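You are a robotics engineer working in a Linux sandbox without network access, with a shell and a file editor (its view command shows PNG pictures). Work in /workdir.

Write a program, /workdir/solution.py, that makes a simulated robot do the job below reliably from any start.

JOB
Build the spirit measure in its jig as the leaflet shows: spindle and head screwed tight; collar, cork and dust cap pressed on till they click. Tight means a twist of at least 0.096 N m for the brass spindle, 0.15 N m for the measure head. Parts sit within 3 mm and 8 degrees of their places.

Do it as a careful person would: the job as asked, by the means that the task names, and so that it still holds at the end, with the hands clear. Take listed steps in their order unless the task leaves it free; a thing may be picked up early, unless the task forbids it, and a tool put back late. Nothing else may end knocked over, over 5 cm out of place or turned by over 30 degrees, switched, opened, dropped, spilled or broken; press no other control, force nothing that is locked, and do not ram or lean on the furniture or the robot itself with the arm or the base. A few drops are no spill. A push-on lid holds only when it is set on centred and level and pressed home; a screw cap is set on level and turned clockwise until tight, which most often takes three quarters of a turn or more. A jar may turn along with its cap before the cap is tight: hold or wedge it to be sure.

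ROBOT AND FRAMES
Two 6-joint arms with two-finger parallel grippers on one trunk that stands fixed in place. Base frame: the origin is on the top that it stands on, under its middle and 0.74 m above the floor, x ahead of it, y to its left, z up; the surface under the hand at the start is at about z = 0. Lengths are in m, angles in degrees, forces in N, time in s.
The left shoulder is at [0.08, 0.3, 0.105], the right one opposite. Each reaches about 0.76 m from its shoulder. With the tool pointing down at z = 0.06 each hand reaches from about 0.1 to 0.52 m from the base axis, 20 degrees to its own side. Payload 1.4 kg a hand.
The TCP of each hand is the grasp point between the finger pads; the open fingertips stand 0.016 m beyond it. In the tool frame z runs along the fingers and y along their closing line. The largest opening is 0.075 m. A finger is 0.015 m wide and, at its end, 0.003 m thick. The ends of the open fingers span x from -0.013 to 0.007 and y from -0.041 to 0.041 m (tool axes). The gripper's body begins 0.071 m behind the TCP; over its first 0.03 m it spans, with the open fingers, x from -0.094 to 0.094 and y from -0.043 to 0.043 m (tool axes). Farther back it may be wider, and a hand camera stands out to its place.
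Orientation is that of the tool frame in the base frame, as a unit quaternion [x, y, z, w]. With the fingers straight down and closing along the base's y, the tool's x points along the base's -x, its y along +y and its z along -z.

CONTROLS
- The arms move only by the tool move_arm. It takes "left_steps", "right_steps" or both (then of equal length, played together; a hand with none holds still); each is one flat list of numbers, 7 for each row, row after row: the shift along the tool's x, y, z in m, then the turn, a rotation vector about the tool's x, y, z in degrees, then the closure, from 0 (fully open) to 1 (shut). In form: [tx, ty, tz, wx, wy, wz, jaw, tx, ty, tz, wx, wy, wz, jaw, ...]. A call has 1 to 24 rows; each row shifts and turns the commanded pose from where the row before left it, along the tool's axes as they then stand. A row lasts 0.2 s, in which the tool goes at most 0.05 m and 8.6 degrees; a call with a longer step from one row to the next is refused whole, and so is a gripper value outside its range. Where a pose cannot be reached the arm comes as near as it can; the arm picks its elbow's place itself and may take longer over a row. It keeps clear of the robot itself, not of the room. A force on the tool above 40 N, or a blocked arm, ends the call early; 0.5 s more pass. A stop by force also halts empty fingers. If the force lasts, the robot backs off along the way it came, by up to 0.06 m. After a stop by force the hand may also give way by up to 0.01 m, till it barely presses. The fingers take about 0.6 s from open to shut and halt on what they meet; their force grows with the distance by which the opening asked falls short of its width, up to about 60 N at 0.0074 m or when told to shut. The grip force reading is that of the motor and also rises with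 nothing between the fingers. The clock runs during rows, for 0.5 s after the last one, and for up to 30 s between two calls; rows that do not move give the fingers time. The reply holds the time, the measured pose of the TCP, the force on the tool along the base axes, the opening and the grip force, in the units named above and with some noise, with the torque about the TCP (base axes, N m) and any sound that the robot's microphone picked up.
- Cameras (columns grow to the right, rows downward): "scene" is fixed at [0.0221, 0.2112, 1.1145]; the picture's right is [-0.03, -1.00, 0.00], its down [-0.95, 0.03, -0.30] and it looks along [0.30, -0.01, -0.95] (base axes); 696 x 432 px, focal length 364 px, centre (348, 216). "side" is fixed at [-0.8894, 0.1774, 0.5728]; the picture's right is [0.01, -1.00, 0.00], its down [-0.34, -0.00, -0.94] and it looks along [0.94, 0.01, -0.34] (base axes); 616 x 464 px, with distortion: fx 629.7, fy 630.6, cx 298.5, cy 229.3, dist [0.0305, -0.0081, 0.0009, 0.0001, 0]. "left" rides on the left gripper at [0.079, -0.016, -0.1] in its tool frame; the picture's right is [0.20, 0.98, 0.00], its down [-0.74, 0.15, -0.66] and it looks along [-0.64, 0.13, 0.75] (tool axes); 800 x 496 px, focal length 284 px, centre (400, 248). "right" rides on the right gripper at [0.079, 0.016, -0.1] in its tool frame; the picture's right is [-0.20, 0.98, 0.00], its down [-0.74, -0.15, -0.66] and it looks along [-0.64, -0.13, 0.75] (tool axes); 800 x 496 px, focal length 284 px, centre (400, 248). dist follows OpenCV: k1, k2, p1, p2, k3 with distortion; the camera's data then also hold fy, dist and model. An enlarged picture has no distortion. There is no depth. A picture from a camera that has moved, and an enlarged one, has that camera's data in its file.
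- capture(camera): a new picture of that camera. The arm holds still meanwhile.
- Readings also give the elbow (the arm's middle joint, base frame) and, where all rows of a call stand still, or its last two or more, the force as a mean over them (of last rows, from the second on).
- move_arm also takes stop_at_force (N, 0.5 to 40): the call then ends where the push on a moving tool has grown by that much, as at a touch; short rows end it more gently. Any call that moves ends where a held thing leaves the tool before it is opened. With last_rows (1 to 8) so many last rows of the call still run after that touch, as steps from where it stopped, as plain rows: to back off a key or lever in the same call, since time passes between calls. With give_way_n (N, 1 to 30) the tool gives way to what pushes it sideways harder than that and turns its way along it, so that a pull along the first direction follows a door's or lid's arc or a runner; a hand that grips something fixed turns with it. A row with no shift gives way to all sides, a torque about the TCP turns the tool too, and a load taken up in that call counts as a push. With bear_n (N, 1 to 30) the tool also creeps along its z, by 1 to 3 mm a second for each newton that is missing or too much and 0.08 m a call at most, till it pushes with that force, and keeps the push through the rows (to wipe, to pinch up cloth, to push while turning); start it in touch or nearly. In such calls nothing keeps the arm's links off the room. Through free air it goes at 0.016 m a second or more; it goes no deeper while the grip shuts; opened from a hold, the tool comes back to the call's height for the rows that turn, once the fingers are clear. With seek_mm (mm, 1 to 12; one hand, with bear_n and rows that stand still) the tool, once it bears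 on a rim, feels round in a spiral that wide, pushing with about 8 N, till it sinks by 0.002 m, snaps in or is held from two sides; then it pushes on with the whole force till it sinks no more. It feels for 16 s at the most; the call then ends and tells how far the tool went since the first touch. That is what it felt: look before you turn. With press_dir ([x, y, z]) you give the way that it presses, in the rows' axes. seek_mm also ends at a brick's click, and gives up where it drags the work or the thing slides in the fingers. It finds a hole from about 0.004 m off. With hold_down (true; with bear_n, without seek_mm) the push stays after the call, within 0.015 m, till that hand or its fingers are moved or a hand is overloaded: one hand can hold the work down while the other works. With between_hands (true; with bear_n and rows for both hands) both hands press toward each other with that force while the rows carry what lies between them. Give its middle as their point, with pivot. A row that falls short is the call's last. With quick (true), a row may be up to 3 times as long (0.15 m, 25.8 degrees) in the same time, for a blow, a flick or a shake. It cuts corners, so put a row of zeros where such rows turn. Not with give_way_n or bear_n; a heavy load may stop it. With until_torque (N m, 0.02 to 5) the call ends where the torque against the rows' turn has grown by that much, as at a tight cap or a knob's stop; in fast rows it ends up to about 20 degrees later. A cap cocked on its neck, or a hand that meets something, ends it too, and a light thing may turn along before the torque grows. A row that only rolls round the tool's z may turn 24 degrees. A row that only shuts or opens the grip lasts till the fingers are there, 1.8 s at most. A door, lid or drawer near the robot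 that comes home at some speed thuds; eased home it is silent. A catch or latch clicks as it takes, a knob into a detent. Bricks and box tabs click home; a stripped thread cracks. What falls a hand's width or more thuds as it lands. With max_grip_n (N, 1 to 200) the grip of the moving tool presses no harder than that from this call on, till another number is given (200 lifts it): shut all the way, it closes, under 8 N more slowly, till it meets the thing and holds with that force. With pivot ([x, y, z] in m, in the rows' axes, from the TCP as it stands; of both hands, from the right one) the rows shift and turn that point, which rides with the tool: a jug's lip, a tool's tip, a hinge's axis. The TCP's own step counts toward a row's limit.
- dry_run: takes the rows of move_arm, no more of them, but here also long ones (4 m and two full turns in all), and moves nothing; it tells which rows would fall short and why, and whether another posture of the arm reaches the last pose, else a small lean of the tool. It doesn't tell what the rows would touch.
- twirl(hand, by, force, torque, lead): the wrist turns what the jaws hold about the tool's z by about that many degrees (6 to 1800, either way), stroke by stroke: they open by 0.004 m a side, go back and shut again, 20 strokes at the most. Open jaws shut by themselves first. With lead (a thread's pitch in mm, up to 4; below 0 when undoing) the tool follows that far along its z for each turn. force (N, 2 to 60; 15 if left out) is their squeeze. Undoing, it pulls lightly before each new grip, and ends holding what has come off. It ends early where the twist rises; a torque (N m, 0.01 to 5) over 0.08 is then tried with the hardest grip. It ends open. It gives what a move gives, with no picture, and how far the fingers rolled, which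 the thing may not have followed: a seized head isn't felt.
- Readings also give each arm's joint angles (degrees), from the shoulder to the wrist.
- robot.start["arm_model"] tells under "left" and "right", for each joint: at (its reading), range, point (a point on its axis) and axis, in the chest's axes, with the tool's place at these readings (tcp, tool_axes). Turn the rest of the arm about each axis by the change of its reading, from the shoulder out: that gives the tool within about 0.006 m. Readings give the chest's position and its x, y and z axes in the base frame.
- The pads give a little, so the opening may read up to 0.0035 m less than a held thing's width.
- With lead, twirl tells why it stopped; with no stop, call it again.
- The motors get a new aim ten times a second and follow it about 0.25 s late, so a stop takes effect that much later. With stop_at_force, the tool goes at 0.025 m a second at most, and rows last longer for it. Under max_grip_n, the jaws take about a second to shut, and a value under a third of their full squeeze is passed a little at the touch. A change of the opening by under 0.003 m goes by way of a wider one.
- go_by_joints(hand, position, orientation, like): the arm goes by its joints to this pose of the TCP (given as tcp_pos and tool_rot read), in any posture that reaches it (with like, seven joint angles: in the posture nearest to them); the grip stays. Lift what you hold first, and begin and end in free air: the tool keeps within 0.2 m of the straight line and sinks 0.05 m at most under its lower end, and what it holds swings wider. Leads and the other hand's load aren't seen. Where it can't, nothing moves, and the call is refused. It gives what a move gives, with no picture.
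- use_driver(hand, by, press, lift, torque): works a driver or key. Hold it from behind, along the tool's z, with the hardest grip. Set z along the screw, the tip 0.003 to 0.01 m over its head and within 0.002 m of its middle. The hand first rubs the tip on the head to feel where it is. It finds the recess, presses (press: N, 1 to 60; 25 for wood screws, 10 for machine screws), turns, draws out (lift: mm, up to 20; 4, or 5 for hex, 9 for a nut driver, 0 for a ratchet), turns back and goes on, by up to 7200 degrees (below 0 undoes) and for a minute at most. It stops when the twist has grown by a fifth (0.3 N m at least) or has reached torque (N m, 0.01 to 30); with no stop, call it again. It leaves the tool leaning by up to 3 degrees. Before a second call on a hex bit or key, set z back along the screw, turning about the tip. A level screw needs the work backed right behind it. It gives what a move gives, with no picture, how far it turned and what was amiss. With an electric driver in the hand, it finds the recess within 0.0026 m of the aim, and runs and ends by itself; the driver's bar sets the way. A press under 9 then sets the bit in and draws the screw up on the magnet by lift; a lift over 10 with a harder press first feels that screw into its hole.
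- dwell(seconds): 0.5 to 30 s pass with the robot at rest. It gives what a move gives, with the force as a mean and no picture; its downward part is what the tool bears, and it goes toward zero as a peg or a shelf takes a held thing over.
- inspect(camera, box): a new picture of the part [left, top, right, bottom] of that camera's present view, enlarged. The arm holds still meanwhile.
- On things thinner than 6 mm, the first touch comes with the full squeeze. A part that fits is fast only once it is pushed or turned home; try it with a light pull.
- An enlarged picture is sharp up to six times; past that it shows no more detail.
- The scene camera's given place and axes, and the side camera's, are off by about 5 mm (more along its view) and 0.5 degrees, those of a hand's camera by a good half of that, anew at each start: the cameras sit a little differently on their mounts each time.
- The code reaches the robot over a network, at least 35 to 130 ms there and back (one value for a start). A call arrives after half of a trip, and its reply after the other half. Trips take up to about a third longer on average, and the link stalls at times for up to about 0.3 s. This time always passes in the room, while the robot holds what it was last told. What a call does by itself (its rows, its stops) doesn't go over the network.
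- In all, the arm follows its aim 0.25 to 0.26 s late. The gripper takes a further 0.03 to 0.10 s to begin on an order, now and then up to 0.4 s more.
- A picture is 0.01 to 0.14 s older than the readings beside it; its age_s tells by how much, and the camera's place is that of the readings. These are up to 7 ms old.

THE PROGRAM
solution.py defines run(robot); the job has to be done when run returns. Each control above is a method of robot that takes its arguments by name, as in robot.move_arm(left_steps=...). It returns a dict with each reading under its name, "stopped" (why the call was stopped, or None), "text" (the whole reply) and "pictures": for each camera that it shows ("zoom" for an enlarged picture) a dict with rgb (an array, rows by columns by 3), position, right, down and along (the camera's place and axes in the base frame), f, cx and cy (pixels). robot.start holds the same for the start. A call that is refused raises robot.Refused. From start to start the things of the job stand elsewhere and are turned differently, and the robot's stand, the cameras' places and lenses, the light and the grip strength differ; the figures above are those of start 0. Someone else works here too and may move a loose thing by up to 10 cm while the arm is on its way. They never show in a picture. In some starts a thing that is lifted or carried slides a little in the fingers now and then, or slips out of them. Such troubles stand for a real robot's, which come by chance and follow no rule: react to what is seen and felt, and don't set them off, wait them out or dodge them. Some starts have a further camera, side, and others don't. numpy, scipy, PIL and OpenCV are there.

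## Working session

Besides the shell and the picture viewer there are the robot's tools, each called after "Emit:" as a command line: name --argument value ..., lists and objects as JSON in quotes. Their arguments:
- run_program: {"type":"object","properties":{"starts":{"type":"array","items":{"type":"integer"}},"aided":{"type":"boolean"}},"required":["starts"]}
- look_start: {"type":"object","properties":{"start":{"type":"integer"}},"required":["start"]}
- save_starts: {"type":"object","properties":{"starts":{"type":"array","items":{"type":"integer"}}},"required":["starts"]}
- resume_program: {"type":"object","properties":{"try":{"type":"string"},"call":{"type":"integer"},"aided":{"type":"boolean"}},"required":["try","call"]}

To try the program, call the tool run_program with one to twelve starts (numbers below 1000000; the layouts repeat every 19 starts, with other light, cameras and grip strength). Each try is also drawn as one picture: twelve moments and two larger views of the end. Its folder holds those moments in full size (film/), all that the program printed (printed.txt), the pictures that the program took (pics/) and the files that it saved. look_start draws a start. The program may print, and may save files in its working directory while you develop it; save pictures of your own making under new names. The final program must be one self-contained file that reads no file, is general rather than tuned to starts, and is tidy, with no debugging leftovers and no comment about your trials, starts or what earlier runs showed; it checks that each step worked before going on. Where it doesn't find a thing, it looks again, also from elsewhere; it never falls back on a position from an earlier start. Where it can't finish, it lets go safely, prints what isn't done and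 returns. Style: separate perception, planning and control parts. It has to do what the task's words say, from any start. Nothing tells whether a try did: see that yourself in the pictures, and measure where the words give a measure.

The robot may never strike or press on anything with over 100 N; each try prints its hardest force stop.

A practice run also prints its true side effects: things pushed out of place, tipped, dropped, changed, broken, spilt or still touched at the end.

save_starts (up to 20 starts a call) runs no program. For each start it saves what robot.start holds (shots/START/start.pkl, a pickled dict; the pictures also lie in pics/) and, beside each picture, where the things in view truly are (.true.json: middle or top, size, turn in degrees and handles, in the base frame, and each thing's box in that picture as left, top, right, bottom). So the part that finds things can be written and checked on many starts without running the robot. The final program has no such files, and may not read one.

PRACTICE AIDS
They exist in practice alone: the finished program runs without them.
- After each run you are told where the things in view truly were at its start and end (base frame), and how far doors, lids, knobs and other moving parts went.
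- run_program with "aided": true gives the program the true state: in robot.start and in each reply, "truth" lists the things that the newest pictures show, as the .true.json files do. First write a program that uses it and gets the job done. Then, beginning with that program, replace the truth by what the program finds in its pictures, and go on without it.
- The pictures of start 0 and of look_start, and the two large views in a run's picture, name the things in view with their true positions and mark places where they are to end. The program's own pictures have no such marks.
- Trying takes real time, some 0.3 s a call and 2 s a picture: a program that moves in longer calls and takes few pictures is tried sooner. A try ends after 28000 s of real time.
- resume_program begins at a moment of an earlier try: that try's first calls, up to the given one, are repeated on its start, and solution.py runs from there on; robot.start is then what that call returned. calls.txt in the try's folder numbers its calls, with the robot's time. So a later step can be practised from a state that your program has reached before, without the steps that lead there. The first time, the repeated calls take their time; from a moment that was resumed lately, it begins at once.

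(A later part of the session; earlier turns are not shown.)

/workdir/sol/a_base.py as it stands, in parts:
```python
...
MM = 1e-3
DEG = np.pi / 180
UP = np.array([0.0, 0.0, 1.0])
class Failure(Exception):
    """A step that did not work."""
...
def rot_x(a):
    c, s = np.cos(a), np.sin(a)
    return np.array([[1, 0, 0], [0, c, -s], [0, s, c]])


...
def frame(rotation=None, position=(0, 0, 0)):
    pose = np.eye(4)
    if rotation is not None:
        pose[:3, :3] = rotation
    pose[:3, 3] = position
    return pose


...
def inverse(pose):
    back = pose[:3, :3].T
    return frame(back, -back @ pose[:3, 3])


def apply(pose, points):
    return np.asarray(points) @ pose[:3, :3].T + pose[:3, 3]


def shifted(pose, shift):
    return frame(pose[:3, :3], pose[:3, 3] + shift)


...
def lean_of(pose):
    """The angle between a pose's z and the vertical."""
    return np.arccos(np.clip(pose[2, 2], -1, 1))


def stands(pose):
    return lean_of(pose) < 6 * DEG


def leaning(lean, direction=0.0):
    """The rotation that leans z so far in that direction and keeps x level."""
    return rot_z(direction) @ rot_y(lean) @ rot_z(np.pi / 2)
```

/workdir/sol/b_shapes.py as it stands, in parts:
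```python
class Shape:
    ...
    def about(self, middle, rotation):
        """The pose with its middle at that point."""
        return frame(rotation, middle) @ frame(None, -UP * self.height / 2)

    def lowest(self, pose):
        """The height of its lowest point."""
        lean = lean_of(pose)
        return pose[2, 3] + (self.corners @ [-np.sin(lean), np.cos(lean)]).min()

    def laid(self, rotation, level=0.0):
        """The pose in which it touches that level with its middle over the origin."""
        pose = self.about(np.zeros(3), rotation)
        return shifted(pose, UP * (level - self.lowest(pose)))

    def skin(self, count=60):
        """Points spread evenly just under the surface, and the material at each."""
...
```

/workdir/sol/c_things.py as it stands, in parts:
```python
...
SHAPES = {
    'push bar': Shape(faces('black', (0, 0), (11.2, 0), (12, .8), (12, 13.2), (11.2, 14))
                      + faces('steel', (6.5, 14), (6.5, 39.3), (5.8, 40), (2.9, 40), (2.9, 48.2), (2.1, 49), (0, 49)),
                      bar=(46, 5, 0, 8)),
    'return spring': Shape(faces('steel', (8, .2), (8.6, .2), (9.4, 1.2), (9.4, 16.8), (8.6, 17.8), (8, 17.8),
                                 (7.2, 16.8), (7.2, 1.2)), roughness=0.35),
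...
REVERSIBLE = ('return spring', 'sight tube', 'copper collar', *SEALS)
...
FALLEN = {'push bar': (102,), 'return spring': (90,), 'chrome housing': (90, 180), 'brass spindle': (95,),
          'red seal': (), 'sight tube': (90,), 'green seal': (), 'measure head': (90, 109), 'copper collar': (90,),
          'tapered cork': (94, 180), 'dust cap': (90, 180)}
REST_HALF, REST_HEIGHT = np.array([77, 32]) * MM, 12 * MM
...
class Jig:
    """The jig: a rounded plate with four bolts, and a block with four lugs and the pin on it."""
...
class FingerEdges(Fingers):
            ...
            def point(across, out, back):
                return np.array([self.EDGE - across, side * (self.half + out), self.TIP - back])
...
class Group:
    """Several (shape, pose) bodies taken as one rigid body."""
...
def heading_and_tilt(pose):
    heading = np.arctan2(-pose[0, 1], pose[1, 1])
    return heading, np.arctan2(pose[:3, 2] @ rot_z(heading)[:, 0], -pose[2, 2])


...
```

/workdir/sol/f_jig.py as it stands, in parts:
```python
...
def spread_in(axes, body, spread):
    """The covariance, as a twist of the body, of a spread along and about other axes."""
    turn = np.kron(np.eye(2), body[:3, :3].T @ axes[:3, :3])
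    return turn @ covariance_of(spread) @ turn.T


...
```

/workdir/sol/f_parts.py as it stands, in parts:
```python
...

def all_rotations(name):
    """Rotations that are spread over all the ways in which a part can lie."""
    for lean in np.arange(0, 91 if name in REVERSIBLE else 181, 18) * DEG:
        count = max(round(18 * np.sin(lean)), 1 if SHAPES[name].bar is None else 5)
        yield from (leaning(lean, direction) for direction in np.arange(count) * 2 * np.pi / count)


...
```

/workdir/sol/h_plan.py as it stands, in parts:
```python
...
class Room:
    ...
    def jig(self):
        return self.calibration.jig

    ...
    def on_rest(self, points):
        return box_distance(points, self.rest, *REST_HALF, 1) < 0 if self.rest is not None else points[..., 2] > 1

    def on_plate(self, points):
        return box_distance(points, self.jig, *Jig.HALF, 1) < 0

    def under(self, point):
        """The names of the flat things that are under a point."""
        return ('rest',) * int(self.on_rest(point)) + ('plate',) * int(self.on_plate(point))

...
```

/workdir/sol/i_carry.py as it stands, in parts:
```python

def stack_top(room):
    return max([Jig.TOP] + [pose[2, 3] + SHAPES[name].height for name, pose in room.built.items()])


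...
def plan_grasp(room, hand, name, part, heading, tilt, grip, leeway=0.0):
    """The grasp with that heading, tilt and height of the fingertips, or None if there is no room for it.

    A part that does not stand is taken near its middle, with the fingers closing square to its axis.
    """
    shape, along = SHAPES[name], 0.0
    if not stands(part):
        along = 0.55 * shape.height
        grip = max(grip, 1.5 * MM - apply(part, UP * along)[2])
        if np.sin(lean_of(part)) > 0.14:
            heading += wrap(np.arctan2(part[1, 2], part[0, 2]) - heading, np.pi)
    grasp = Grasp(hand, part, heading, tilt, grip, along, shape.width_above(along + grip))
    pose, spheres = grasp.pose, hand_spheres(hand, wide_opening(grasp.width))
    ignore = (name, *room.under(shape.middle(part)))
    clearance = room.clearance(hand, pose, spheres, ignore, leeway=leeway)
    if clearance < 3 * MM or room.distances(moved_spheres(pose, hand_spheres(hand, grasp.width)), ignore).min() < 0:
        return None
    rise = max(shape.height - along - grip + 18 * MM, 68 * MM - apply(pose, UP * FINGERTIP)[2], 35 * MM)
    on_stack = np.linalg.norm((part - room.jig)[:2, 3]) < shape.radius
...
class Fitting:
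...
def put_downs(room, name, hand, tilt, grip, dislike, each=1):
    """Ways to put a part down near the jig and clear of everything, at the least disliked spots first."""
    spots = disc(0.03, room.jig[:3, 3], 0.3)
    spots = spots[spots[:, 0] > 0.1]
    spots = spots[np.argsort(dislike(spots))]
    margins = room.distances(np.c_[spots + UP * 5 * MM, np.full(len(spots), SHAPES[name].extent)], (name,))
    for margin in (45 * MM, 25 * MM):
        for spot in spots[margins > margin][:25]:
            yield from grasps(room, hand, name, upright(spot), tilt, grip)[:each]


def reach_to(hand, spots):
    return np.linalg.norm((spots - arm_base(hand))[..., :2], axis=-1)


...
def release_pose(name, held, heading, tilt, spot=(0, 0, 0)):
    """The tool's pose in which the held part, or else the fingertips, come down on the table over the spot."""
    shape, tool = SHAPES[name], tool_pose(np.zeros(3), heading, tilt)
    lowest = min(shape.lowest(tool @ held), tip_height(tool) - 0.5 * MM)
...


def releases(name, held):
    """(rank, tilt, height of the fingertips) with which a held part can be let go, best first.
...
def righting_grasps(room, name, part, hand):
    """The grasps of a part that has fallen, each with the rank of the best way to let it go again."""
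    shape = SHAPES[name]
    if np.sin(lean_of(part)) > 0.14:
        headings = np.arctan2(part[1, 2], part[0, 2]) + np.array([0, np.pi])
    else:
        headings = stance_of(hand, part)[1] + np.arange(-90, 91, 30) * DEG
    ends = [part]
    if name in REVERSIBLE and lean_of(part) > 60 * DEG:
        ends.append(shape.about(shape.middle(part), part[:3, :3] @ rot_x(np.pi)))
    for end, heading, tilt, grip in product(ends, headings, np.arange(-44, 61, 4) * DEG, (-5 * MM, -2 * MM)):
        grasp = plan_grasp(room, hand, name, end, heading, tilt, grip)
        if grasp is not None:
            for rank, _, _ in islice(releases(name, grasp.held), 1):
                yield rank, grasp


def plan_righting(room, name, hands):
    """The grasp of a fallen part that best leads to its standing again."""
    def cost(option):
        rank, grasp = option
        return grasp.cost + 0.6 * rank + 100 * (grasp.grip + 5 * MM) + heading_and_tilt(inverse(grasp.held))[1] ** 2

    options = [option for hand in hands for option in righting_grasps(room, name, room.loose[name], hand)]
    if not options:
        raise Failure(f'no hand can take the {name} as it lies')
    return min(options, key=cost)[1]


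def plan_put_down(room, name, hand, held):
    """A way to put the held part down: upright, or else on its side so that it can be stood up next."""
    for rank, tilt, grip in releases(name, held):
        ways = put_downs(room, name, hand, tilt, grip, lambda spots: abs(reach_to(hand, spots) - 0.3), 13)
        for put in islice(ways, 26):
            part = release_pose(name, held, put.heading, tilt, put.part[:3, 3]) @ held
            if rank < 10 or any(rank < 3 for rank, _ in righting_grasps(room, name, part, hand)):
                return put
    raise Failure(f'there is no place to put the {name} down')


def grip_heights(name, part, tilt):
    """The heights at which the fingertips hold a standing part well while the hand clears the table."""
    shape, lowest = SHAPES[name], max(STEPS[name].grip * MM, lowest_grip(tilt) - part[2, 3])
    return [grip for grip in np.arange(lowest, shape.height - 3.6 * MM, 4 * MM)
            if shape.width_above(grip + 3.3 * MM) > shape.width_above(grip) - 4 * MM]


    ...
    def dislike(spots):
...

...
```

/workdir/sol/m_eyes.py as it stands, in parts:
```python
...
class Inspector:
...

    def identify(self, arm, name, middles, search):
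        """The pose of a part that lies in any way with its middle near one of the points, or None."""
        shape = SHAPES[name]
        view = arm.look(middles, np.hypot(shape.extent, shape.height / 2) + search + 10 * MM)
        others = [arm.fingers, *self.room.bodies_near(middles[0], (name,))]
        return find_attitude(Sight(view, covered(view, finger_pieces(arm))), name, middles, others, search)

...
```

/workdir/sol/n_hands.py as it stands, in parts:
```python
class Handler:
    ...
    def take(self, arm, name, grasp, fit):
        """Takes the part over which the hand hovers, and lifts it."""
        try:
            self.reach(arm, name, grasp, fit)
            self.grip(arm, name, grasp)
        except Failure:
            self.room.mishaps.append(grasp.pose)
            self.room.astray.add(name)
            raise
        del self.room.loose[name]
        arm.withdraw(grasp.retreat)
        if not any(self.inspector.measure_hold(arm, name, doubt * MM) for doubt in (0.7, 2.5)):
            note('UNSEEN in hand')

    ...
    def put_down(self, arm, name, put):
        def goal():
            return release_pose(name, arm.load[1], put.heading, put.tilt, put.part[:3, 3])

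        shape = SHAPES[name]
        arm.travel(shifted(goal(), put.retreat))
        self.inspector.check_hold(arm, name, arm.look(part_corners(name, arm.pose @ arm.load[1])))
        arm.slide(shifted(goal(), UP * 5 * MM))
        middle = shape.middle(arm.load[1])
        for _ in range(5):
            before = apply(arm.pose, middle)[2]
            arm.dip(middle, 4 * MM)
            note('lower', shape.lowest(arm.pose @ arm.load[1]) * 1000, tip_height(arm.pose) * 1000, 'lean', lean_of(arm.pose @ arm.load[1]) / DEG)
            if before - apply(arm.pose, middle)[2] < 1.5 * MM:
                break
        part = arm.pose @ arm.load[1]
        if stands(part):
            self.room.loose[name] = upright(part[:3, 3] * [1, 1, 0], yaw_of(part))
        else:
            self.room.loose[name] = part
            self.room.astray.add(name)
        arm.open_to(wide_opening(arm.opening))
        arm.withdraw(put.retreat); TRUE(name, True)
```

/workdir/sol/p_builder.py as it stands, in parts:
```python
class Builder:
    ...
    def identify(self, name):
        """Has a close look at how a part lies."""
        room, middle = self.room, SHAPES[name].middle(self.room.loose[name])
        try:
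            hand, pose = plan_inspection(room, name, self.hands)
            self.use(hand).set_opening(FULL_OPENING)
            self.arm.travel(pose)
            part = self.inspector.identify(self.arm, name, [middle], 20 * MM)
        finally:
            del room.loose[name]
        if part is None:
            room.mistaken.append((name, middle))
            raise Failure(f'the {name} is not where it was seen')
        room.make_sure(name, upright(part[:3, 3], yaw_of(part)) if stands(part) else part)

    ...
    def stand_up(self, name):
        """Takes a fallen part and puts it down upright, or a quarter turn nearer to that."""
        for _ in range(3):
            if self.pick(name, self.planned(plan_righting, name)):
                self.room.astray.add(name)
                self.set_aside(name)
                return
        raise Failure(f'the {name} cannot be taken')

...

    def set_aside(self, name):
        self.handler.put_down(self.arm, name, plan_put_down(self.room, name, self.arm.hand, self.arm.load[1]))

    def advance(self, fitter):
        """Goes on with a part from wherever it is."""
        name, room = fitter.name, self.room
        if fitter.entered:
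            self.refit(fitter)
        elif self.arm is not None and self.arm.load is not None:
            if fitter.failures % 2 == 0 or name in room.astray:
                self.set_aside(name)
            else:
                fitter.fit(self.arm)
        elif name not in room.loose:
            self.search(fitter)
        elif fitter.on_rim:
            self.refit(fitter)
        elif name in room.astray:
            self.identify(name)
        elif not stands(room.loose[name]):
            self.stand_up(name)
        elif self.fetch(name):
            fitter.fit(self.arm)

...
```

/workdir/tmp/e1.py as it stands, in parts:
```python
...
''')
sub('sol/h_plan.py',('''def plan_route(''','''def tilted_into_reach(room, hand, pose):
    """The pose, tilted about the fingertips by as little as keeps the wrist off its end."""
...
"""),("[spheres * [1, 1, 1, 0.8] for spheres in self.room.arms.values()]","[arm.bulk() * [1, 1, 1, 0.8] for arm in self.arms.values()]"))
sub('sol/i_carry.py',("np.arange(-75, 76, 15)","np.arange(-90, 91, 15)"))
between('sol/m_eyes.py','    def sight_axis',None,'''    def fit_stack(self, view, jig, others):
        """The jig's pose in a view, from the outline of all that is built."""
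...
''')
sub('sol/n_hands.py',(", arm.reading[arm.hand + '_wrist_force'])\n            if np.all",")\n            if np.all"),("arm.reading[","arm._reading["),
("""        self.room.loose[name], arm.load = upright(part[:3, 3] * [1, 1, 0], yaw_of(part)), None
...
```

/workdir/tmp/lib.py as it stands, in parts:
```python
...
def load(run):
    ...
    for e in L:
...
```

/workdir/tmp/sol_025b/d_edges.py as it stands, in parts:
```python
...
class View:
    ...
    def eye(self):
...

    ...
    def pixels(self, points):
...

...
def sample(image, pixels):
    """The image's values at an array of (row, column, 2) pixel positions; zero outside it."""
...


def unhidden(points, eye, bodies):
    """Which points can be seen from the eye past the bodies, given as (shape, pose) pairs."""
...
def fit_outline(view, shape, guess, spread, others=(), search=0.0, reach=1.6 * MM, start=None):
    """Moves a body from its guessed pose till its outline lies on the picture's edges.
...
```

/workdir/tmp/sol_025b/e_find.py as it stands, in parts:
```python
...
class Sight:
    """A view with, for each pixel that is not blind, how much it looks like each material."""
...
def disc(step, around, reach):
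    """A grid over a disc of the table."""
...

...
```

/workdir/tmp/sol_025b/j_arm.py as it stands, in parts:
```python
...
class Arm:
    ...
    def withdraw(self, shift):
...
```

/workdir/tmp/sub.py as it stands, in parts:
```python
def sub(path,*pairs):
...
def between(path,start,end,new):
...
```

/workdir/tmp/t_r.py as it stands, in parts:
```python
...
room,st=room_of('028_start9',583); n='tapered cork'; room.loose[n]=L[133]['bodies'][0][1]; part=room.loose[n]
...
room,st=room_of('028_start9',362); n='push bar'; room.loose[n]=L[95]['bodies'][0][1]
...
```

```bash
cd /workdir; cat > tmp/edit.py <<'EOF'
exec(open('/workdir/tmp/sub.py').read())
between('sol/f_parts.py', "def all_rotations(name):", None, '''def rotations_with(name, leans):
    """Rotations that are spread over all the ways in which a part can lie with these leans, in degrees."""
    for lean in np.array(leans) * DEG:
        count = max(round(18 * np.sin(lean)), 1 if SHAPES[name].bar is None else 5)
        yield from (leaning(lean, direction) for direction in np.arange(count) * 2 * np.pi / count)


class Attitude:
    """A fit of a part that may lie in any way. Its merit grows with the outline and the colours that it explains."""

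    def __init__(self, sight, name, guess, others, search, resting):
        shape, view = SHAPES[name], sight.view
        middle = frame(None, UP * shape.height / 2)
        height, lean = (1.5 * MM, 0.7 * DEG) if resting else (5 * MM, 12 * DEG)
        spread = spread_in(np.eye(4), guess, [search + 2 * MM, search + 2 * MM, height, lean, lean, 12 * DEG])
        spread[5, 5] += 0 if shape.bar is None else (8 * DEG) ** 2
        fit = fit_outline(view, Group([(shape, inverse(middle))], shape.roughness), guess @ middle, spread, others,
                          search, 2.5 * MM)
        self.pose, self.support, self.points, self.resting = fit.pose @ inverse(middle), fit.support, fit.points, resting
        points = apply(self.pose, shape.skin()[0])
        points = points[unhidden(points, view.eye, others)]
        likeness = sight.likeness(shape.materials[0])
        self.colour = sample(likeness, view.pixels(points)[None]).mean() if len(points) > 8 else 0.0
        self.merit = self.support ** 2 * np.sqrt(fit.points) * (0.2 + self.colour) * (1.5 if resting else 1)


def turned_over(name, pose):
    return pose @ frame(rot_x(np.pi), UP * SHAPES[name].height)


def find_attitude(sight, name, middles, others, search, level=None):
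    """The pose of a part with its middle near one of the points, or None. It may well rest on the level."""
    shape, leans = SHAPES[name], range(0, 91 if name in REVERSIBLE else 181, 18)
    found = [Attitude(sight, name, shape.about(middle, rotation), others, search, False)
             for middle in middles for rotation in rotations_with(name, leans)]
    if level is not None:
        found += [Attitude(sight, name, shifted(shape.laid(rotation, level), middles[0] * [1, 1, 0]), others, search, True)
                  for rotation in rotations_with(name, (0, *FALLEN[name]))]
    for count in (8, 3):
        found = sorted(found, key=lambda attitude: -attitude.merit)[:count]
        found += ([Attitude(sight, name, other.pose, others, 0, other.resting) for other in found]
                  + [Attitude(sight, name, turned_over(name, other.pose), others, 0, False) for other in found])
    best = max(found, key=lambda attitude: attitude.merit)
    note('attitude', name, best.support, best.points, best.colour, best.merit, 'rests' * best.resting, 'lean', lean_of(best.pose) / DEG, shape.middle(best.pose) * 1000, 'low', shape.lowest(best.pose) * 1000, view=sight.view, bodies=[(shape, best.pose)], others=others); LOG[-1]['middles'] = middles, search, level
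    if best.support < 0.4 or best.colour < 0.15:
        return None
    return turned_over(name, best.pose) if name in REVERSIBLE and lean_of(best.pose) > np.pi / 2 else best.pose
''')
sub('sol/m_eyes.py', "def identify(self, arm, name, middles, search):", "def identify(self, arm, name, middles, search, level=None):")
sub('sol/m_eyes.py', "name, middles, others, search)", "name, middles, others, search, level)")
sub('sol/p_builder.py', "[middle], 20 * MM)", "[middle], 20 * MM, room.level(middle))")
sub('sol/h_plan.py', '''    def under(self, point):''', '''    def level(self, point):
        """The height of what is under a point."""
        return REST_HEIGHT * self.on_rest(point) + Jig.THICKNESS * self.on_plate(point)

    def under(self, point):''')
sub('sol/i_carry.py', '''    shape = SHAPES[name]
    if np.sin(lean_of(part)) > 0.14:
        headings''', '''    if np.sin(lean_of(part)) > 0.14:
        headings''')
sub('sol/i_carry.py', '''    ends = [part]
    if name in REVERSIBLE and lean_of(part) > 60 * DEG:
        ends.append(shape.about(shape.middle(part), part[:3, :3] @ rot_x(np.pi)))
''', '''    ends = [part, turned_over(name, part)] if name in REVERSIBLE and lean_of(part) > 60 * DEG else [part]
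''')
between('sol/i_carry.py', "def plan_righting(", "def grip_heights(", '''def plan_righting(room, name, hands):
    """The grasp of a fallen part that best leads to its standing again."""
    options = []
    for hand in hands:
        found = [(rank, grasp.cost + 100 * grasp.grip + heading_and_tilt(inverse(grasp.held))[1] ** 2, grasp)
                 for rank, grasp in righting_grasps(room, name, room.loose[name], hand)]
        for _, cost, grasp in sorted(found, key=lambda option: RANK_COST * option[0] + option[1])[:4]:
            with suppress(Failure):
                options.append((cost + plan_put_down(room, name, hand, grasp.held).cost, grasp))
    if not options:
        raise Failure(f'no hand can take the {name} as it lies')
    return min(options, key=lambda option: option[0])[1]


def plan_put_down(room, name, hand, held):
    """A way to put the held part down: upright, or else on its side so that it can be stood up next."""
    for rank, tilt, grip in releases(name, held):
        ways = put_downs(room, name, hand, tilt, grip, lambda spots: abs(reach_to(hand, spots) - 0.3), 13)
        for put in islice(ways, 26):
            part = release_pose(name, held, put.heading, tilt, put.part[:3, 3]) @ held
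            if rank < 10 or any(rank < 3 for rank, _ in righting_grasps(room, name, part, hand)):
                put.cost += RANK_COST * rank
                return put
    raise Failure(f'there is no place to put the {name} down')


''')
sub('sol/i_carry.py', '''

def stack_top(room):''', '''
RANK_COST = 0.7


def stack_top(room):''')
sub('sol/i_carry.py', "    spots = disc(0.03, room.jig[:3, 3], 0.3)\n", "    spots = disc(0.03, room.jig[:3, 3], 0.36)\n")
sub('sol/i_carry.py', '''    for margin in (45 * MM, 25 * MM):
        for spot in spots[margins > margin][:25]:''', '''    for margin in (45 * MM, 25 * MM, 15 * MM):
        for spot in spots[(margins > margin) & (dislike(spots) < dislike(spots)[0] + 3.5 * MM / margin)][:25]:''')
sub('sol/i_carry.py', "(margins > margin) & (dislike(spots) < dislike(spots)[0] + 3.5 * MM / margin)", "margins > margin")
sub('sol/p_builder.py', '''                self.room.astray.add(name)
                self.set_aside(name)
''', '''                self.set_aside(name)
''')
sub('sol/p_builder.py', '''    def set_aside(self, name):
''', '''    def set_aside(self, name):
        self.room.astray.add(name)
''')
sub('sol/p_builder.py', "if fitter.failures % 2 == 0 or name in room.astray:", "if fitter.failures % 2 == 0 or name in room.astray or not usual(self.arm.load[1]):")
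sub('sol/p_builder.py', "if fitter.failures % 2 == 0 or name in room.astray or not usual(self.arm.load[1]):", "if fitter.failures % 2 == 0 or name in room.astray:")
sub('sol/n_hands.py', '''        del self.room.loose[name]
        arm.withdraw(grasp.retreat)''', '''        del self.room.loose[name]
        if not stands(grasp.part):
            self.room.astray.add(name)
        arm.withdraw(grasp.retreat)''')
EOF
python tmp/edit.py
cat > tmp/t_att.py <<'EOF'
exec(open('/workdir/tmp/lib.py').read())
import re
LOG=[{}]; R=[]
def note(*w,view=None,bodies=(),others=()):
    print('   ->',*[round(float(x),2) if isinstance(x,(float,np.floating)) else x for x in w[2:]],flush=True)
for run,idx in [a.split(':') for a in sys.argv[1:]]:
    L=load(run)
    for i in map(int,idx.split(',')):
        e=L[i]; v=e['view'](); n=next(n for n in SHAPES if n in e['text']); print(run,i,e['text'][6:])
        find_attitude(Sight(v,np.zeros(v.rgb.shape[:2],np.uint8)),n,e['middles'][0],e['others'],e['middles'][1],e['middles'][2] if len(e['middles'])>2 else 0.0)
EOF
(python tmp/t_att.py 028_start9:149,154,160,133,50,95 > tmp/o1.txt &  python tmp/t_att.py 028_start2:43,89,95,114 028_start5:39 028_start0:60 > tmp/o2.txt; wait); cat tmp/o1.txt tmp/o2.txt; sed -i '4,6d' tmp/t_r.py; sed -i 's/^print({k.*$//; /^room,st=room_of(.028_start9.,583); n=/d; /^for hand in SIDES:$/d; /^  for h in/d; /^    print(hand,.why/d' tmp/t_r.py; time python tmp/t_r.py | tail -7
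```

```text
028_start9 149 attitude return spring 0.58 130 0.64 3.22 lean 172.44 [ 295.84 -237.88   10.09] low 0.14
   -> 0.53 109 0.66 3.85 rests lean 90.01 [ 296.73 -236.59    9.32] low -0.08
028_start9 154 attitude return spring 0.58 107 0.61 2.85 lean 103.75 [ 295.18 -236.62   12.18] low 1.17
   -> 0.67 108 0.6 5.66 rests lean 89.97 [ 297.24 -237.07    9.57] low 0.17
028_start9 160 attitude return spring 0.76 124 0.82 6.64 lean 5.65 [ 382.27 -150.51   10.92] low 1.41
   -> 0.73 122 0.85 9.33 rests lean 0.07 [ 383.64 -150.04    8.89] low 0.18
028_start9 133 attitude tapered cork 0.74 131 0.81 6.38 lean 94.75 [ 391.6  -230.24    6.37] low -4.70
   -> 0.74 130 0.81 9.47 rests lean 94.78 [ 391.51 -230.2     6.51] low -4.57
028_start9 50 attitude copper collar 0.08 196 0.03 0.02 lean 126.48 [105.22   6.57  10.94] low -7.31
   -> 0.08 195 0.0 0.02  lean 54.53 [105.8    5.91   8.92] low -9.46
028_start9 95 attitude push bar 0.72 299 0.88 9.81 lean 102.25 [432.96 -93.01   7.97] low -1.52
   -> 0.72 302 0.88 14.79 rests lean 102.23 [432.94 -93.02   8.  ] low -1.49
028_start2 43 attitude brass spindle 0.71 165 0.77 6.30 lean 120.23 [ 342.9  -388.29   -1.01] low -16.46
   -> 0.7 171 0.79 6.33  lean 111.15 [ 339.94 -385.85    8.16] low -3.82
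028_start2 89 attitude tapered cork 0.87 141 0.80 9.13 lean 179.73 [ 252.47 -211.59   13.1 ] low -0.94
   -> 0.87 140 0.77 13.22 rests lean 179.74 [ 252.45 -211.55   13.14] low -0.91
028_start2 95 attitude tapered cork 0.73 139 0.86 6.63 lean 92.88 [246.62  81.22   6.92] low -4.39
   -> 0.74 139 0.86 10.29 rests lean 93.07 [246.39  81.41   7.68] low -3.58
028_start2 114 attitude measure head 0.63 288 0.88 7.38 lean 0.87 [ 432.34 -441.73   29.43] low -1.89
   -> 0.65 290 0.87 11.39 rests lean 0.76 [ 432.34 -441.67   30.12] low -1.16
028_start5 39 attitude return spring 0.61 125 0.93 4.70 lean 173.04 [ 329.63 -471.02    8.62] low -1.25
   -> 0.64 120 0.91 7.4 rests lean 0.09 [ 328.35 -469.82    8.83] low 0.12
028_start0 60 attitude push bar 0.48 265 0.58 2.90 lean 1.06 [311.91 287.98  20.84] low -3.86
   -> 0.48 266 0.58 4.37 rests lean 0.63 [310.76 287.88  22.38] low -2.24
left 48.0
2 -44.251133250414355 0.019191683498091656 4 0.3158440589904785
3 -39.25113325041436 0.020085681688409702 5 0.36887359619140625
10 35.748866749585645 0.007113865451901232 26 0.3190152645111084
11 30.74886674958564 0.009458388655006675 26 0.36563754081726074
12 25.74886674958564 0.011730927809316286 26 0.35721707344055176
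13 20.748866749585645 0.013914187519669132 26 0.41002559661865234
real	0m5.360s
user	0m5.043s
sys	0m0.462s
```

```bash
cd /workdir && ls && ls sol tmp | head -100 && wc -l sol/*.py && cat mk.sh && cat tmp/run_d.py
```

```text
mk.sh
pics
runs
shots
show.py
sol
solution.py
src
start0
tmp
sol:
a_base.py
b_shapes.py
c_things.py
d_edges.py
e_find.py
f_jig.py
f_parts.py
g_calib.py
h_plan.py
i_carry.py
j_arm.py
l_survey.py
m_eyes.py
n_hands.py
o_fitter.py
p_builder.py

tmp:
a.png
b.png
cal1.py
cal2.py
calx.py
caly.pkl
caly.py
coil.py
col1.py
colX.pkl
cols.py
crops.py
dataset.py
dbg.py
det1.py
det2.py
det3.py
det4.py
det5.py
detR_scene.pkl
detR_wide.pkl
dev.py
dev2.py
dims.py
dims2.py
dryB.pkl
dry_an.py
dry_fit.py
dry_fit2.py
dry_fit3.py
dry_fit4.py
e1.py
edit.py
exp1.py
exp2.py
exp3.py
exp4.py
fake.py
fake2.py
fing.py
fing2.py
fing3.py
fit_test.py
fit_test2.py
fitdims.py
fitkin.py
fixtures.pkl
grid.py
inject.py
inject2.py
j1.py
jigdims.py
jigfits.pkl
jigfits2.pkl
kp.py
lay.py
lay2.py
layouts.pkl
leaf.py
leaf_test.py
lib.py
mem.py
mkset.py
nv.sh
o1.txt
o2.txt
p1.py
p2.py
plan_test.py
run_a.py
run_b.py
run_c.py
run_d.py
run_dry.py
run_dry2.py
run_e.py
run_f.py
run_r.py
run_t.py
s1.txt
s2.txt
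   111 sol/a_base.py
   144 sol/b_shapes.py
   275 sol/c_things.py
   204 sol/d_edges.py
   170 sol/e_find.py
   111 sol/f_jig.py
   116 sol/f_parts.py
    85 sol/g_calib.py
   338 sol/h_plan.py
   330 sol/i_carry.py
   302 sol/j_arm.py
   196 sol/l_survey.py
   110 sol/m_eyes.py
    75 sol/n_hands.py
   382 sol/o_fitter.py
   203 sol/p_builder.py
  3152 total
#!/bin/sh
# usage: mk.sh extra files...   builds a development solution.py
cd /workdir; cat sol/[a-y]_*.py tmp/dev.py "$@" > solution.py; python -c "import ast;ast.parse(open('solution.py').read())"

def run(robot):
    robot = Spy(robot)
    try:
        builder = Builder(robot); watch(builder); builder.run()
    finally:
        save()
```

```bash
cd /workdir && cat sol/p_builder.py
```

```text
class Builder:
    """Leads through the job: fetches and fits each part in the leaflet's order, and makes good what goes wrong."""
    ATTEMPTS = 24

    def __init__(self, robot):
        self.room = Room(Calibration())
        self.arms = {hand: Arm(robot, hand, self.room) for hand in SIDES}
        self.lookout = Lookout(robot, self.room, self.arms)
        self.inspector = Inspector(self.room)
        self.handler = Handler(self.room, self.inspector)
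        self.hands = []    # those that know where they are
        self.arm = None    # the one that is not parked

    def park(self):
        if self.arm is not None:
            self.arm.travel(parking_pose(self.room, self.arm.hand))
            self.room.arms[self.arm.hand], self.arm = self.arm.bulk(), None

    def use(self, hand):
        if self.arm is not self.arms[hand]:
            self.park()
            self.arm = self.arms[hand]
        return self.arm

    def prepare(self):
        """Finds the things on the table and the arms' errors."""
        room, lookout = self.room, self.lookout
        lookout.find_fixtures()
        for hand in SIDES:
            self.use(hand)
        self.park()
        sight = lookout.scene_sight(3)
        lookout.note_fixtures(sight)
        lookout.survey(sight)
        for hand in sorted(SIDES, key=lambda hand: -reach_to(hand, room.jig[:3, 3])):
            if lookout.calibrate(self.use(hand)):
                self.hands.insert(0, hand)
        if not self.hands:
            raise Failure('neither hand can make out the jig')
        self.sweep(STEPS)

    def sweep(self, names):
        for hand in self.hands:
            if not all(self.room.knows(name) for name in names):
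                self.lookout.sweep(self.use(hand), names)

    def refit(self, fitter):
        hand, held = plan_retake(self.room, fitter.name, self.hands)
        fitter.refit(self.use(hand), held)

    def search(self, fitter):
        """Looks for a lost part near the hand, from above, in the jig and all over the table."""
        name, room = fitter.name, self.room
        room.astray.add(name)
        if self.arm is not None:
            self.lookout.look_around(self.arm)
        if not room.knows(name):
            self.park()
            self.lookout.survey(self.lookout.scene_sight(3))
        if not room.knows(name):
            with suppress(Failure):
                self.refit(fitter)
        if name not in room.built and name not in room.loose:
            self.sweep([name])

    def identify(self, name):
        """Has a close look at how a part lies."""
        room, middle = self.room, SHAPES[name].middle(self.room.loose[name])
        try:
            hand, pose = plan_inspection(room, name, self.hands)
            self.use(hand).set_opening(FULL_OPENING)
            self.arm.travel(pose)
            part = self.inspector.identify(self.arm, name, [middle], 20 * MM, room.level(middle))
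        finally:
            del room.loose[name]
        if part is None:
            room.mistaken.append((name, middle))
            raise Failure(f'the {name} is not where it was seen')
        room.make_sure(name, upright(part[:3, 3], yaw_of(part)) if stands(part) else part)

    def pick(self, name, take):
        """Takes a loose part; False if a closer look calls for another grasp."""
        room, arm = self.room, self.use(take.hand)
        note('grasp', take.hand, take.tilt / DEG, take.heading / DEG, 'grip', take.grip * 1000)
        arm.set_opening(wide_opening(take.width))
        room.loose[name] = room.loose[name] if stands(take.part) else take.part
        arm.travel(take.hover)
        self.lookout.look_around(arm)
        if np.linalg.norm((room.loose[name] - take.part)[:3, 3]) > 25 * MM:
            return False
        fit = self.inspector.pinpoint(arm, name)
        take = plan_grasp(room, take.hand, name, fit.pose, take.heading, take.tilt, take.grip, room.LEEWAY)
        if take is not None:
            self.handler.take(arm, name, take, fit)
        return take is not None

    def fetch(self, name):
        """Takes a standing part, by way of a nearer place if need be; True once a hand holds it for the jig."""
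        for _ in range(6):
            take, put = self.planned(plan_transfer, name)
            if self.pick(name, take):
                if put is None:
                    return True
                self.handler.put_down(self.arm, name, put)
            if name in self.room.astray:
                return False
        raise Failure(f'the {name} cannot be taken')

    def stand_up(self, name):
        """Takes a fallen part and puts it down upright, or a quarter turn nearer to that."""
        for _ in range(3):
            if self.pick(name, self.planned(plan_righting, name)):
                self.set_aside(name)
                return
        raise Failure(f'the {name} cannot be taken')

    def planned(self, planner, name):
        """A plan for a loose part. If there is none, the part is sought anew."""
        try:
            return planner(self.room, name, self.hands)
        except Failure:
            del self.room.loose[name]
            raise

    def set_aside(self, name):
        self.room.astray.add(name)
        self.handler.put_down(self.arm, name, plan_put_down(self.room, name, self.arm.hand, self.arm.load[1]))

    def advance(self, fitter):
        """Goes on with a part from wherever it is."""
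        name, room = fitter.name, self.room
        if fitter.entered:
            self.refit(fitter)
        elif self.arm is not None and self.arm.load is not None:
            if fitter.failures % 2 == 0 or name in room.astray:
                self.set_aside(name)
            else:
                fitter.fit(self.arm)
        elif name not in room.loose:
            self.search(fitter)
        elif fitter.on_rim:
            self.refit(fitter)
        elif name in room.astray:
            self.identify(name)
        elif not stands(room.loose[name]):
            self.stand_up(name)
        elif self.fetch(name):
            fitter.fit(self.arm)

    def get_clear(self, fitter):
        """After a failure the hand rises clear of things. It leaves behind a part that has gone into the jig."""
        arm, room = self.arm, self.room
        if fitter.entered:
            room.loose.setdefault(fitter.name, room.jig @ upright(UP * fitter.entry))
        if arm.load is None or fitter.entered:
            arm.open_to(min(arm.opening + 14 * MM, FULL_OPENING))
        clear = 65 * MM
        if np.linalg.norm((arm.pose - room.jig)[:2, 3]) < 0.06:
            clear = max(stack_top(room), fitter.entry + SHAPES[fitter.name].height * (arm.load is None)) + 14 * MM
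        rise = clear - moved_spheres(arm.pose, arm.spheres())[:, 2].min()
        if rise > 0:
            arm.withdraw(UP * rise)

    def build(self, name):
        fitter = Fitter(self.room, self.inspector, name)
        for _ in range(self.ATTEMPTS):
            try:
                self.advance(fitter)
            except Failure as failure:
                note('FAILURE', name, failure); TROUBLE(name, failure)
                print(f'{name}: {failure}; trying again')
                fitter.failures += 1
                if self.arm is not None:
                    with suppress(Failure):
                        self.get_clear(fitter)
            if name in self.room.built:
                return
        raise Failure(f'the {name} could not be fitted')

    def leave(self):
        """Puts down what is still held and takes the hand away."""
        if self.arm is not None and self.arm.load is not None:
            with suppress(Exception):
                self.set_aside(next(name for name in STEPS if name not in self.room.built))
        for _ in range(3):
            with suppress(Exception):
                self.park()

    def run(self):
        try:
            self.prepare()
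            for name in STEPS:
                note('=====', name); CHECKPOINT(name)
                self.build(name)
                TRUE(name, True)
        except Exception as trouble:
            import traceback; note(traceback.format_exc())
            print(f'Stopping: {trouble}.')
        self.leave()
        undone = [name for name in STEPS if name not in self.room.built]
        print('Not fitted: ' + ', '.join(undone) + '.' if undone else 'The spirit measure is built.')
```

```bash
cd /workdir && cat tmp/stress.py && cat tmp/fake2.py && cat tmp/dev.py
```

```text
exec(open('/workdir/tmp/lib.py').read())
LAY=pickle.load(open('/workdir/tmp/layouts.pkl','rb')); F=pickle.load(open('/workdir/tmp/fixtures.pkl','rb'))
def make(seed,permute=True):
    rng=np.random.default_rng(seed); k=seed%19; L=LAY[k]; j,l=F[k]
    room=Room(Calibration()); off=np.r_[rng.normal(0,.008,2),0]
    room.calibration.set_rough_jig(shifted(j,off)); room.leaflet=shifted(l,off)
    for h in SIDES: room.calibration.values[h][:6]=rng.normal(0,[1.5,.7,.7,1.7,1.7,2])*DEG
    t=L['seal rest']; room.rest=upright(np.array(t['centre'])*[1,1,0]+off,t['yaw']*DEG)
    names=[n for n in STEPS if n not in SEALS and n!='push bar']; order=rng.permutation(names) if permute else names
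    where=dict(zip(names,order))
    for n in STEPS:
        t=L[where.get(n,n)]; room.loose[n]=upright(np.array(t['centre'])*[1,1,0]+off+np.r_[rng.normal(0,.003,2),REST_HEIGHT*(n in SEALS)],t['yaw']*DEG)
    for h in SIDES:
        room.arms[h]=np.array([[9,9,9,0.]])
    for h in SIDES:
        p=parking_pose(room,h); tool=moved_spheres(p,hand_spheres(h,.075))
        room.arms[h]=np.vstack([tool[tool[:,3]>7*MM],link_spheres(Chain(h,room.calibration.motor_joints(h,p,9)))])
    return room
if __name__=='__main__' and len(sys.argv)>2:
  for seed in range(int(sys.argv[1]),int(sys.argv[2])):
    room=make(seed,len(sys.argv)<4); t0=time.time(); words=[]
    for name in STEPS:
        try:
            take,put=plan_transfer(room,name,list(SIDES))
            if put and (take.tilt<0 or take.tilt>50*DEG): words.append('%s r%.0f'%(name.split()[1],take.tilt/DEG))
            if not put and take.tilt>25*DEG: words.append('%s d%.0f'%(name.split()[1],take.tilt/DEG))
        except Failure: words.append('FAIL %s %s'%(name,room.loose[name][:2,3].round(3)))
        del room.loose[name]; room.built[name]=upright(UP*STEPS[name].seat*MM)
    if words: print(seed,seed%19,'%.0fs'%(time.time()-t0),words,flush=True)
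# stand-in robot with stubbed vision, for catching programming errors in planning and control
exec(open('solution.py').read())
import sys,os
N=int(sys.argv[1]); LAY=pickle.load(open('/workdir/tmp/layouts.pkl','rb'))[N%19]
class Fake:
    class Refused(Exception): pass
    def __init__(s,n):
        s.start=pickle.load(open(f'/workdir/shots/{n}/start.pkl','rb')); s.start['truth']=list(LAY.values()); s.r=dict(s.start); s.p={h:read_pose(h,s.r) for h in SIDES}
        s.m={h:inverse(s.p[h])@camera_pose(s.r['pictures'][h]) for h in SIDES}; s.r['stopped']=None
    def upd(s,h):
        q=np.degrees(joints_for(h,s.p[h])); g=SIDES[h]
        s.r.update({h+'_tcp_pos':s.p[h][:3,3],h+'_tool_rot':Rotation.from_matrix(s.p[h][:3,:3]).as_quat(),h+'_joint angles':[-g*q[0],q[1],0,q[2],q[3],90-g*q[4],-g*q[5]]})
    def move_arm(s,**k):
        for h in SIDES:
            rows=np.reshape(k.get(h+'_steps',[]),(-1,7)); assert len(rows)<=24
            for r in rows:
                assert np.linalg.norm(r[:3])<=.05 and np.linalg.norm(r[3:6])<=8.6
                s.p[h]=s.p[h]@twist(np.r_[r[:3],np.radians(r[3:6])]); s.r[h+'_gripper_width']=.075*(1-r[6]) or CUR[1]; s.r['time_s']+=.2
            if len(rows): s.upd(h)
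        s.r['time_s']+=.6; s.r['text']=''; return dict(s.r)
    def go_by_joints(s,hand,position,orientation,like):
        s.p[hand]=frame(Rotation.from_quat(orientation).as_matrix(),position); s.upd(hand); s.r['time_s']+=.8; s.r['text']=''; return dict(s.r)
    def capture(s,camera):
        p=dict(s.start['pictures'][camera])
        if camera in SIDES: C=s.p[camera]@s.m[camera]; p.update(position=C[:3,3],right=C[:3,0],down=C[:3,1],along=C[:3,2])
        return dict(pictures={camera:p},text='')
    def inspect(s,camera,box):
        p=s.capture(camera)['pictures'][camera]; H,W=p['rgb'].shape[:2]; k=W/(box[2]-box[0])
        p.update(rgb=cv2.resize(p['rgb'][box[1]:box[3],box[0]:box[2]],(W,H)),f=p['f']*k,cx=(p['cx']-box[0])*k,cy=(p['cy']-box[1])*k)
        return dict(pictures={'zoom':p},text='')
CUR=[None,0]
_take=Handler.take
def take(self,arm,name,grasp,fit): CUR[:]=name,grasp.width; return _take(self,arm,name,grasp,fit)
Handler.take=take
def fit_outline(view,shape,guess,spread,*a,**k): return Fit(guess, spread.copy() if np.ndim(spread)==2 else np.diag(np.square(spread)), .9, 100)
def fit_jig(view,guess,others,doubt): return Fit(guess,np.eye(6)*1e-6,.9,100)
_note=note
def note(*w,**k):
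    _note(*w)
    if 'view' in k: LOG.append({})
_roam=Route.roam
def roam(self,m):
    t=time.time(); w=_roam(self,m); print('roam',m,w and len(w),'%.1f s'%(time.time()-t),CUR); return w
Route.roam=roam
_screw=Fitter.screw; FIT=[None]
def screw(self): FIT[0]=self; return _screw(self)
Fitter.screw=screw
_turn=Arm.turn
def turn(self,*a,**k):
    _turn(self,*a,**k); f=FIT[0]; return max(0,f.thread.turned-f.step.turns*2*np.pi)*1.2
Arm.turn=turn
_sink=Fitter.sink
def sink(self): _sink(self); return True
Fitter.sink=sink
class Seen:
    def __init__(s,p): s.pose,s.merit=p,1
def truth_pose(t): return upright(np.array(t['centre']) - UP * SHAPES[t['name']].height / 2, t['yaw'] * DEG)
def loose_parts(self,sight,reach):
    room=self.room; t=LAY['seal rest']; room.rest=upright(np.array(t['centre']) * [1, 1, 0], t['yaw'] * DEG)
    return {n:Seen(truth_pose(LAY[n])) for n in STEPS if n not in room.loose and n not in room.built}
Lookout.loose_parts=loose_parts
_press=Fitter.press
def press(self): _press(self); self.sounds.append('snap')
Fitter.press=press
_th=Fitter.take_hold
def take_hold(self,h): CUR[:]=self.name,usual_width(self.name); return _th(self,h)
Fitter.take_hold=take_hold
if len(sys.argv)>2: exec(open(sys.argv[2]).read())
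os.chdir('/tmp'); t=time.time()
try: run(Fake(N))
finally: open('/tmp/fake_notes%d.txt'%N,'w').write('\n'.join(TEXT)); print('\n'.join(l[:200] for l in TEXT if any(w in l for w in ('relay','FAIL')))[:5000],time.time()-t, CLOCK)
room=WORLD['room']
print('done',N,len(room.built))

import pickle, time
np.set_printoptions(precision=2, suppress=True, linewidth=220)
LOG = []; TEXT = []; DATA = []; ROBOT = [None]; CLOCK = [0.0]
def fmt(a):
    if isinstance(a, (float, np.floating)): return '%.2f' % a
    return str(a)
def note(*words, view=None, bodies=(), others=()):
    line = '%5.0f ' % CLOCK[0] + ' '.join(fmt(w) for w in words)
    if view is not None:
        im = np.ascontiguousarray(view.rgb).clip(0, 255).astype(np.uint8)
        LOG.append(dict(text=line, jpg=cv2.imencode('.webp', im, [cv2.IMWRITE_WEBP_QUALITY, 101])[1], f=view.focal, c=view.centre, pose=view.pose, bodies=[(describe(s), p) for s, p in bodies], others=[(describe(s), p) for s, p in others]))
        line = '[%d] ' % (len(LOG) - 1) + line
    TEXT.append(line)
def describe(s):
    for n, t in SHAPES.items():
        if t is s: return n
    if isinstance(s, Group): return ('Group', [(describe(a), p) for a, p in s.bodies])
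    if isinstance(s, Fingers): return (type(s).__name__, s.half * 2)
    return (type(s).__name__,)
class Spy:
    def __init__(s, robot): s._r = robot; s.start = robot.start; s.Refused = robot.Refused; s.truth = {t['name']: t for t in robot.start.get('truth', [])}; s.n = 0; ROBOT[0] = s
    def __getattr__(s, name):
        def call(**k):
            r = getattr(s._r, name)(**k); s.n += 1
            CLOCK[0] = r.get('time_s', CLOCK[0])
            s.truth.update({t['name']: t for t in r.get('truth', [])})
            extra = [l for l in r['text'].split('\n') if l and not l.startswith(('left_', 'right_', 'time_s', 'chest')) and 'joints allow' not in l and 'stops so far' not in l] if name not in ('inspect', 'capture') else []
            if extra or r.get('stopped'): note('  call', s.n, name, str(r.get('stopped'))[:80], [e[:110] for e in extra if not e.startswith('stopped')])
            return r
        return call
def save():
    pickle.dump(LOG, open('log.pkl', 'wb')); pickle.dump(DATA, open('data.pkl', 'wb')); open('notes.txt', 'w').write('\n'.join(TEXT) + '\n')
WORLD = {}; OVER = {}
def TRUE(name, fresh=False):
    if not ROBOT[0].truth: return
    if fresh: ROBOT[0].capture(camera='scene')
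    t = ROBOT[0].truth.get(name)
    if t: note('   true', name, t['foot_top_z'], 'yaw', t['yaw'], 'tilt', t['tilt'], t['centre'][:2])
def SEEN(sight, found, room):
    T = ROBOT[0].truth; words = []
    for n, f in found.items():
        e = np.linalg.norm((f.pose - room.loose[n])[:2, 3]) * 1000 if n in room.loose else -np.linalg.norm(f.pose[:2, 3] - T[n]['centre'][:2]) * 1000 if n in T else -1
        words.append('%s %.2f/%.0f%s' % (n.split()[0 if 'seal' in n else 1], f.merit, e, '!!' if abs(e) > 25 else ''))
    note('seen:', ', '.join(words), '' if room.rest is not None else 'NO REST', view=sight.view, bodies=[(SHAPES[n], f.pose) for n, f in found.items()])
    LOG[-1]['seen'] = np.packbits(sight.seen > 0); LOG[-1]['truth'] = dict(T)
def TROUBLE(name, failure):
    TRUE(name, True); CHECKPOINT('trouble')
def CHECKPOINT(label, extra=None):
    room, arms = WORLD['room'], WORLD['arms']
    plain = lambda o, skip: {k: v for k, v in o.__dict__.items() if k not in skip}
    state = dict(n=ROBOT[0].n, cal=room.calibration.__dict__, room=plain(room, ['calibration']), more=WORLD.get('more', lambda: None)(),
                 arms={h: (plain(a, ['robot', 'room', 'calibration', 'friction', 'load', '_reading', '_lens']), a.friction.__dict__, a.load and (describe(a.load[0]), a.load[1]),
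                           {k: v for k, v in a._lens.items() if k != 'rgb'}) for h, a in arms.items()})
    WORLD.setdefault('ck', {})[ROBOT[0].n] = pickle.dumps(state)
    pickle.dump(WORLD['ck'], open('ck.pkl', 'wb')); note('checkpoint', label, 'call', ROBOT[0].n)
def restore(robot, run, n):
    state = pickle.loads(pickle.load(open('/workdir/runs/%s/ck.pkl' % run, 'rb'))[n])
    room = Room(Calibration()); room.calibration.__dict__.update(state['cal']); room.__dict__.update(state['room']); arms = {}
    for h, (d, f, load, lens) in state['arms'].items():
        a = arms[h] = Arm.__new__(Arm); a.__dict__.update(d); a.robot, a.room, a.calibration = robot, room, room.calibration
        a.friction = Friction(h); a.friction.__dict__.update(f); a.load = load and (SHAPES[load[0]], load[1]); a._reading = robot.start
        a._lens = dict(lens, rgb=np.zeros((496, 800, 3), np.uint8))
    robot.n = n
    return room, arms, state
def restore_builder(robot, run, n):
    room, arms, state = restore(robot, run, n)
    b = Builder.__new__(Builder); b.room, b.arms = room, arms; b.lookout = Lookout(robot, room, arms); b.inspector = Inspector(room); b.handler = Handler(room, b.inspector)
    b.hands, hand, b.lookout.scene_error = state['more']; b.arm = arms.get(hand); watch(b)
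    return b
def watch(b):
    WORLD.update(room=b.room, arms=b.arms, more=lambda: (b.hands, b.arm and b.arm.hand, b.lookout.scene_error))
```

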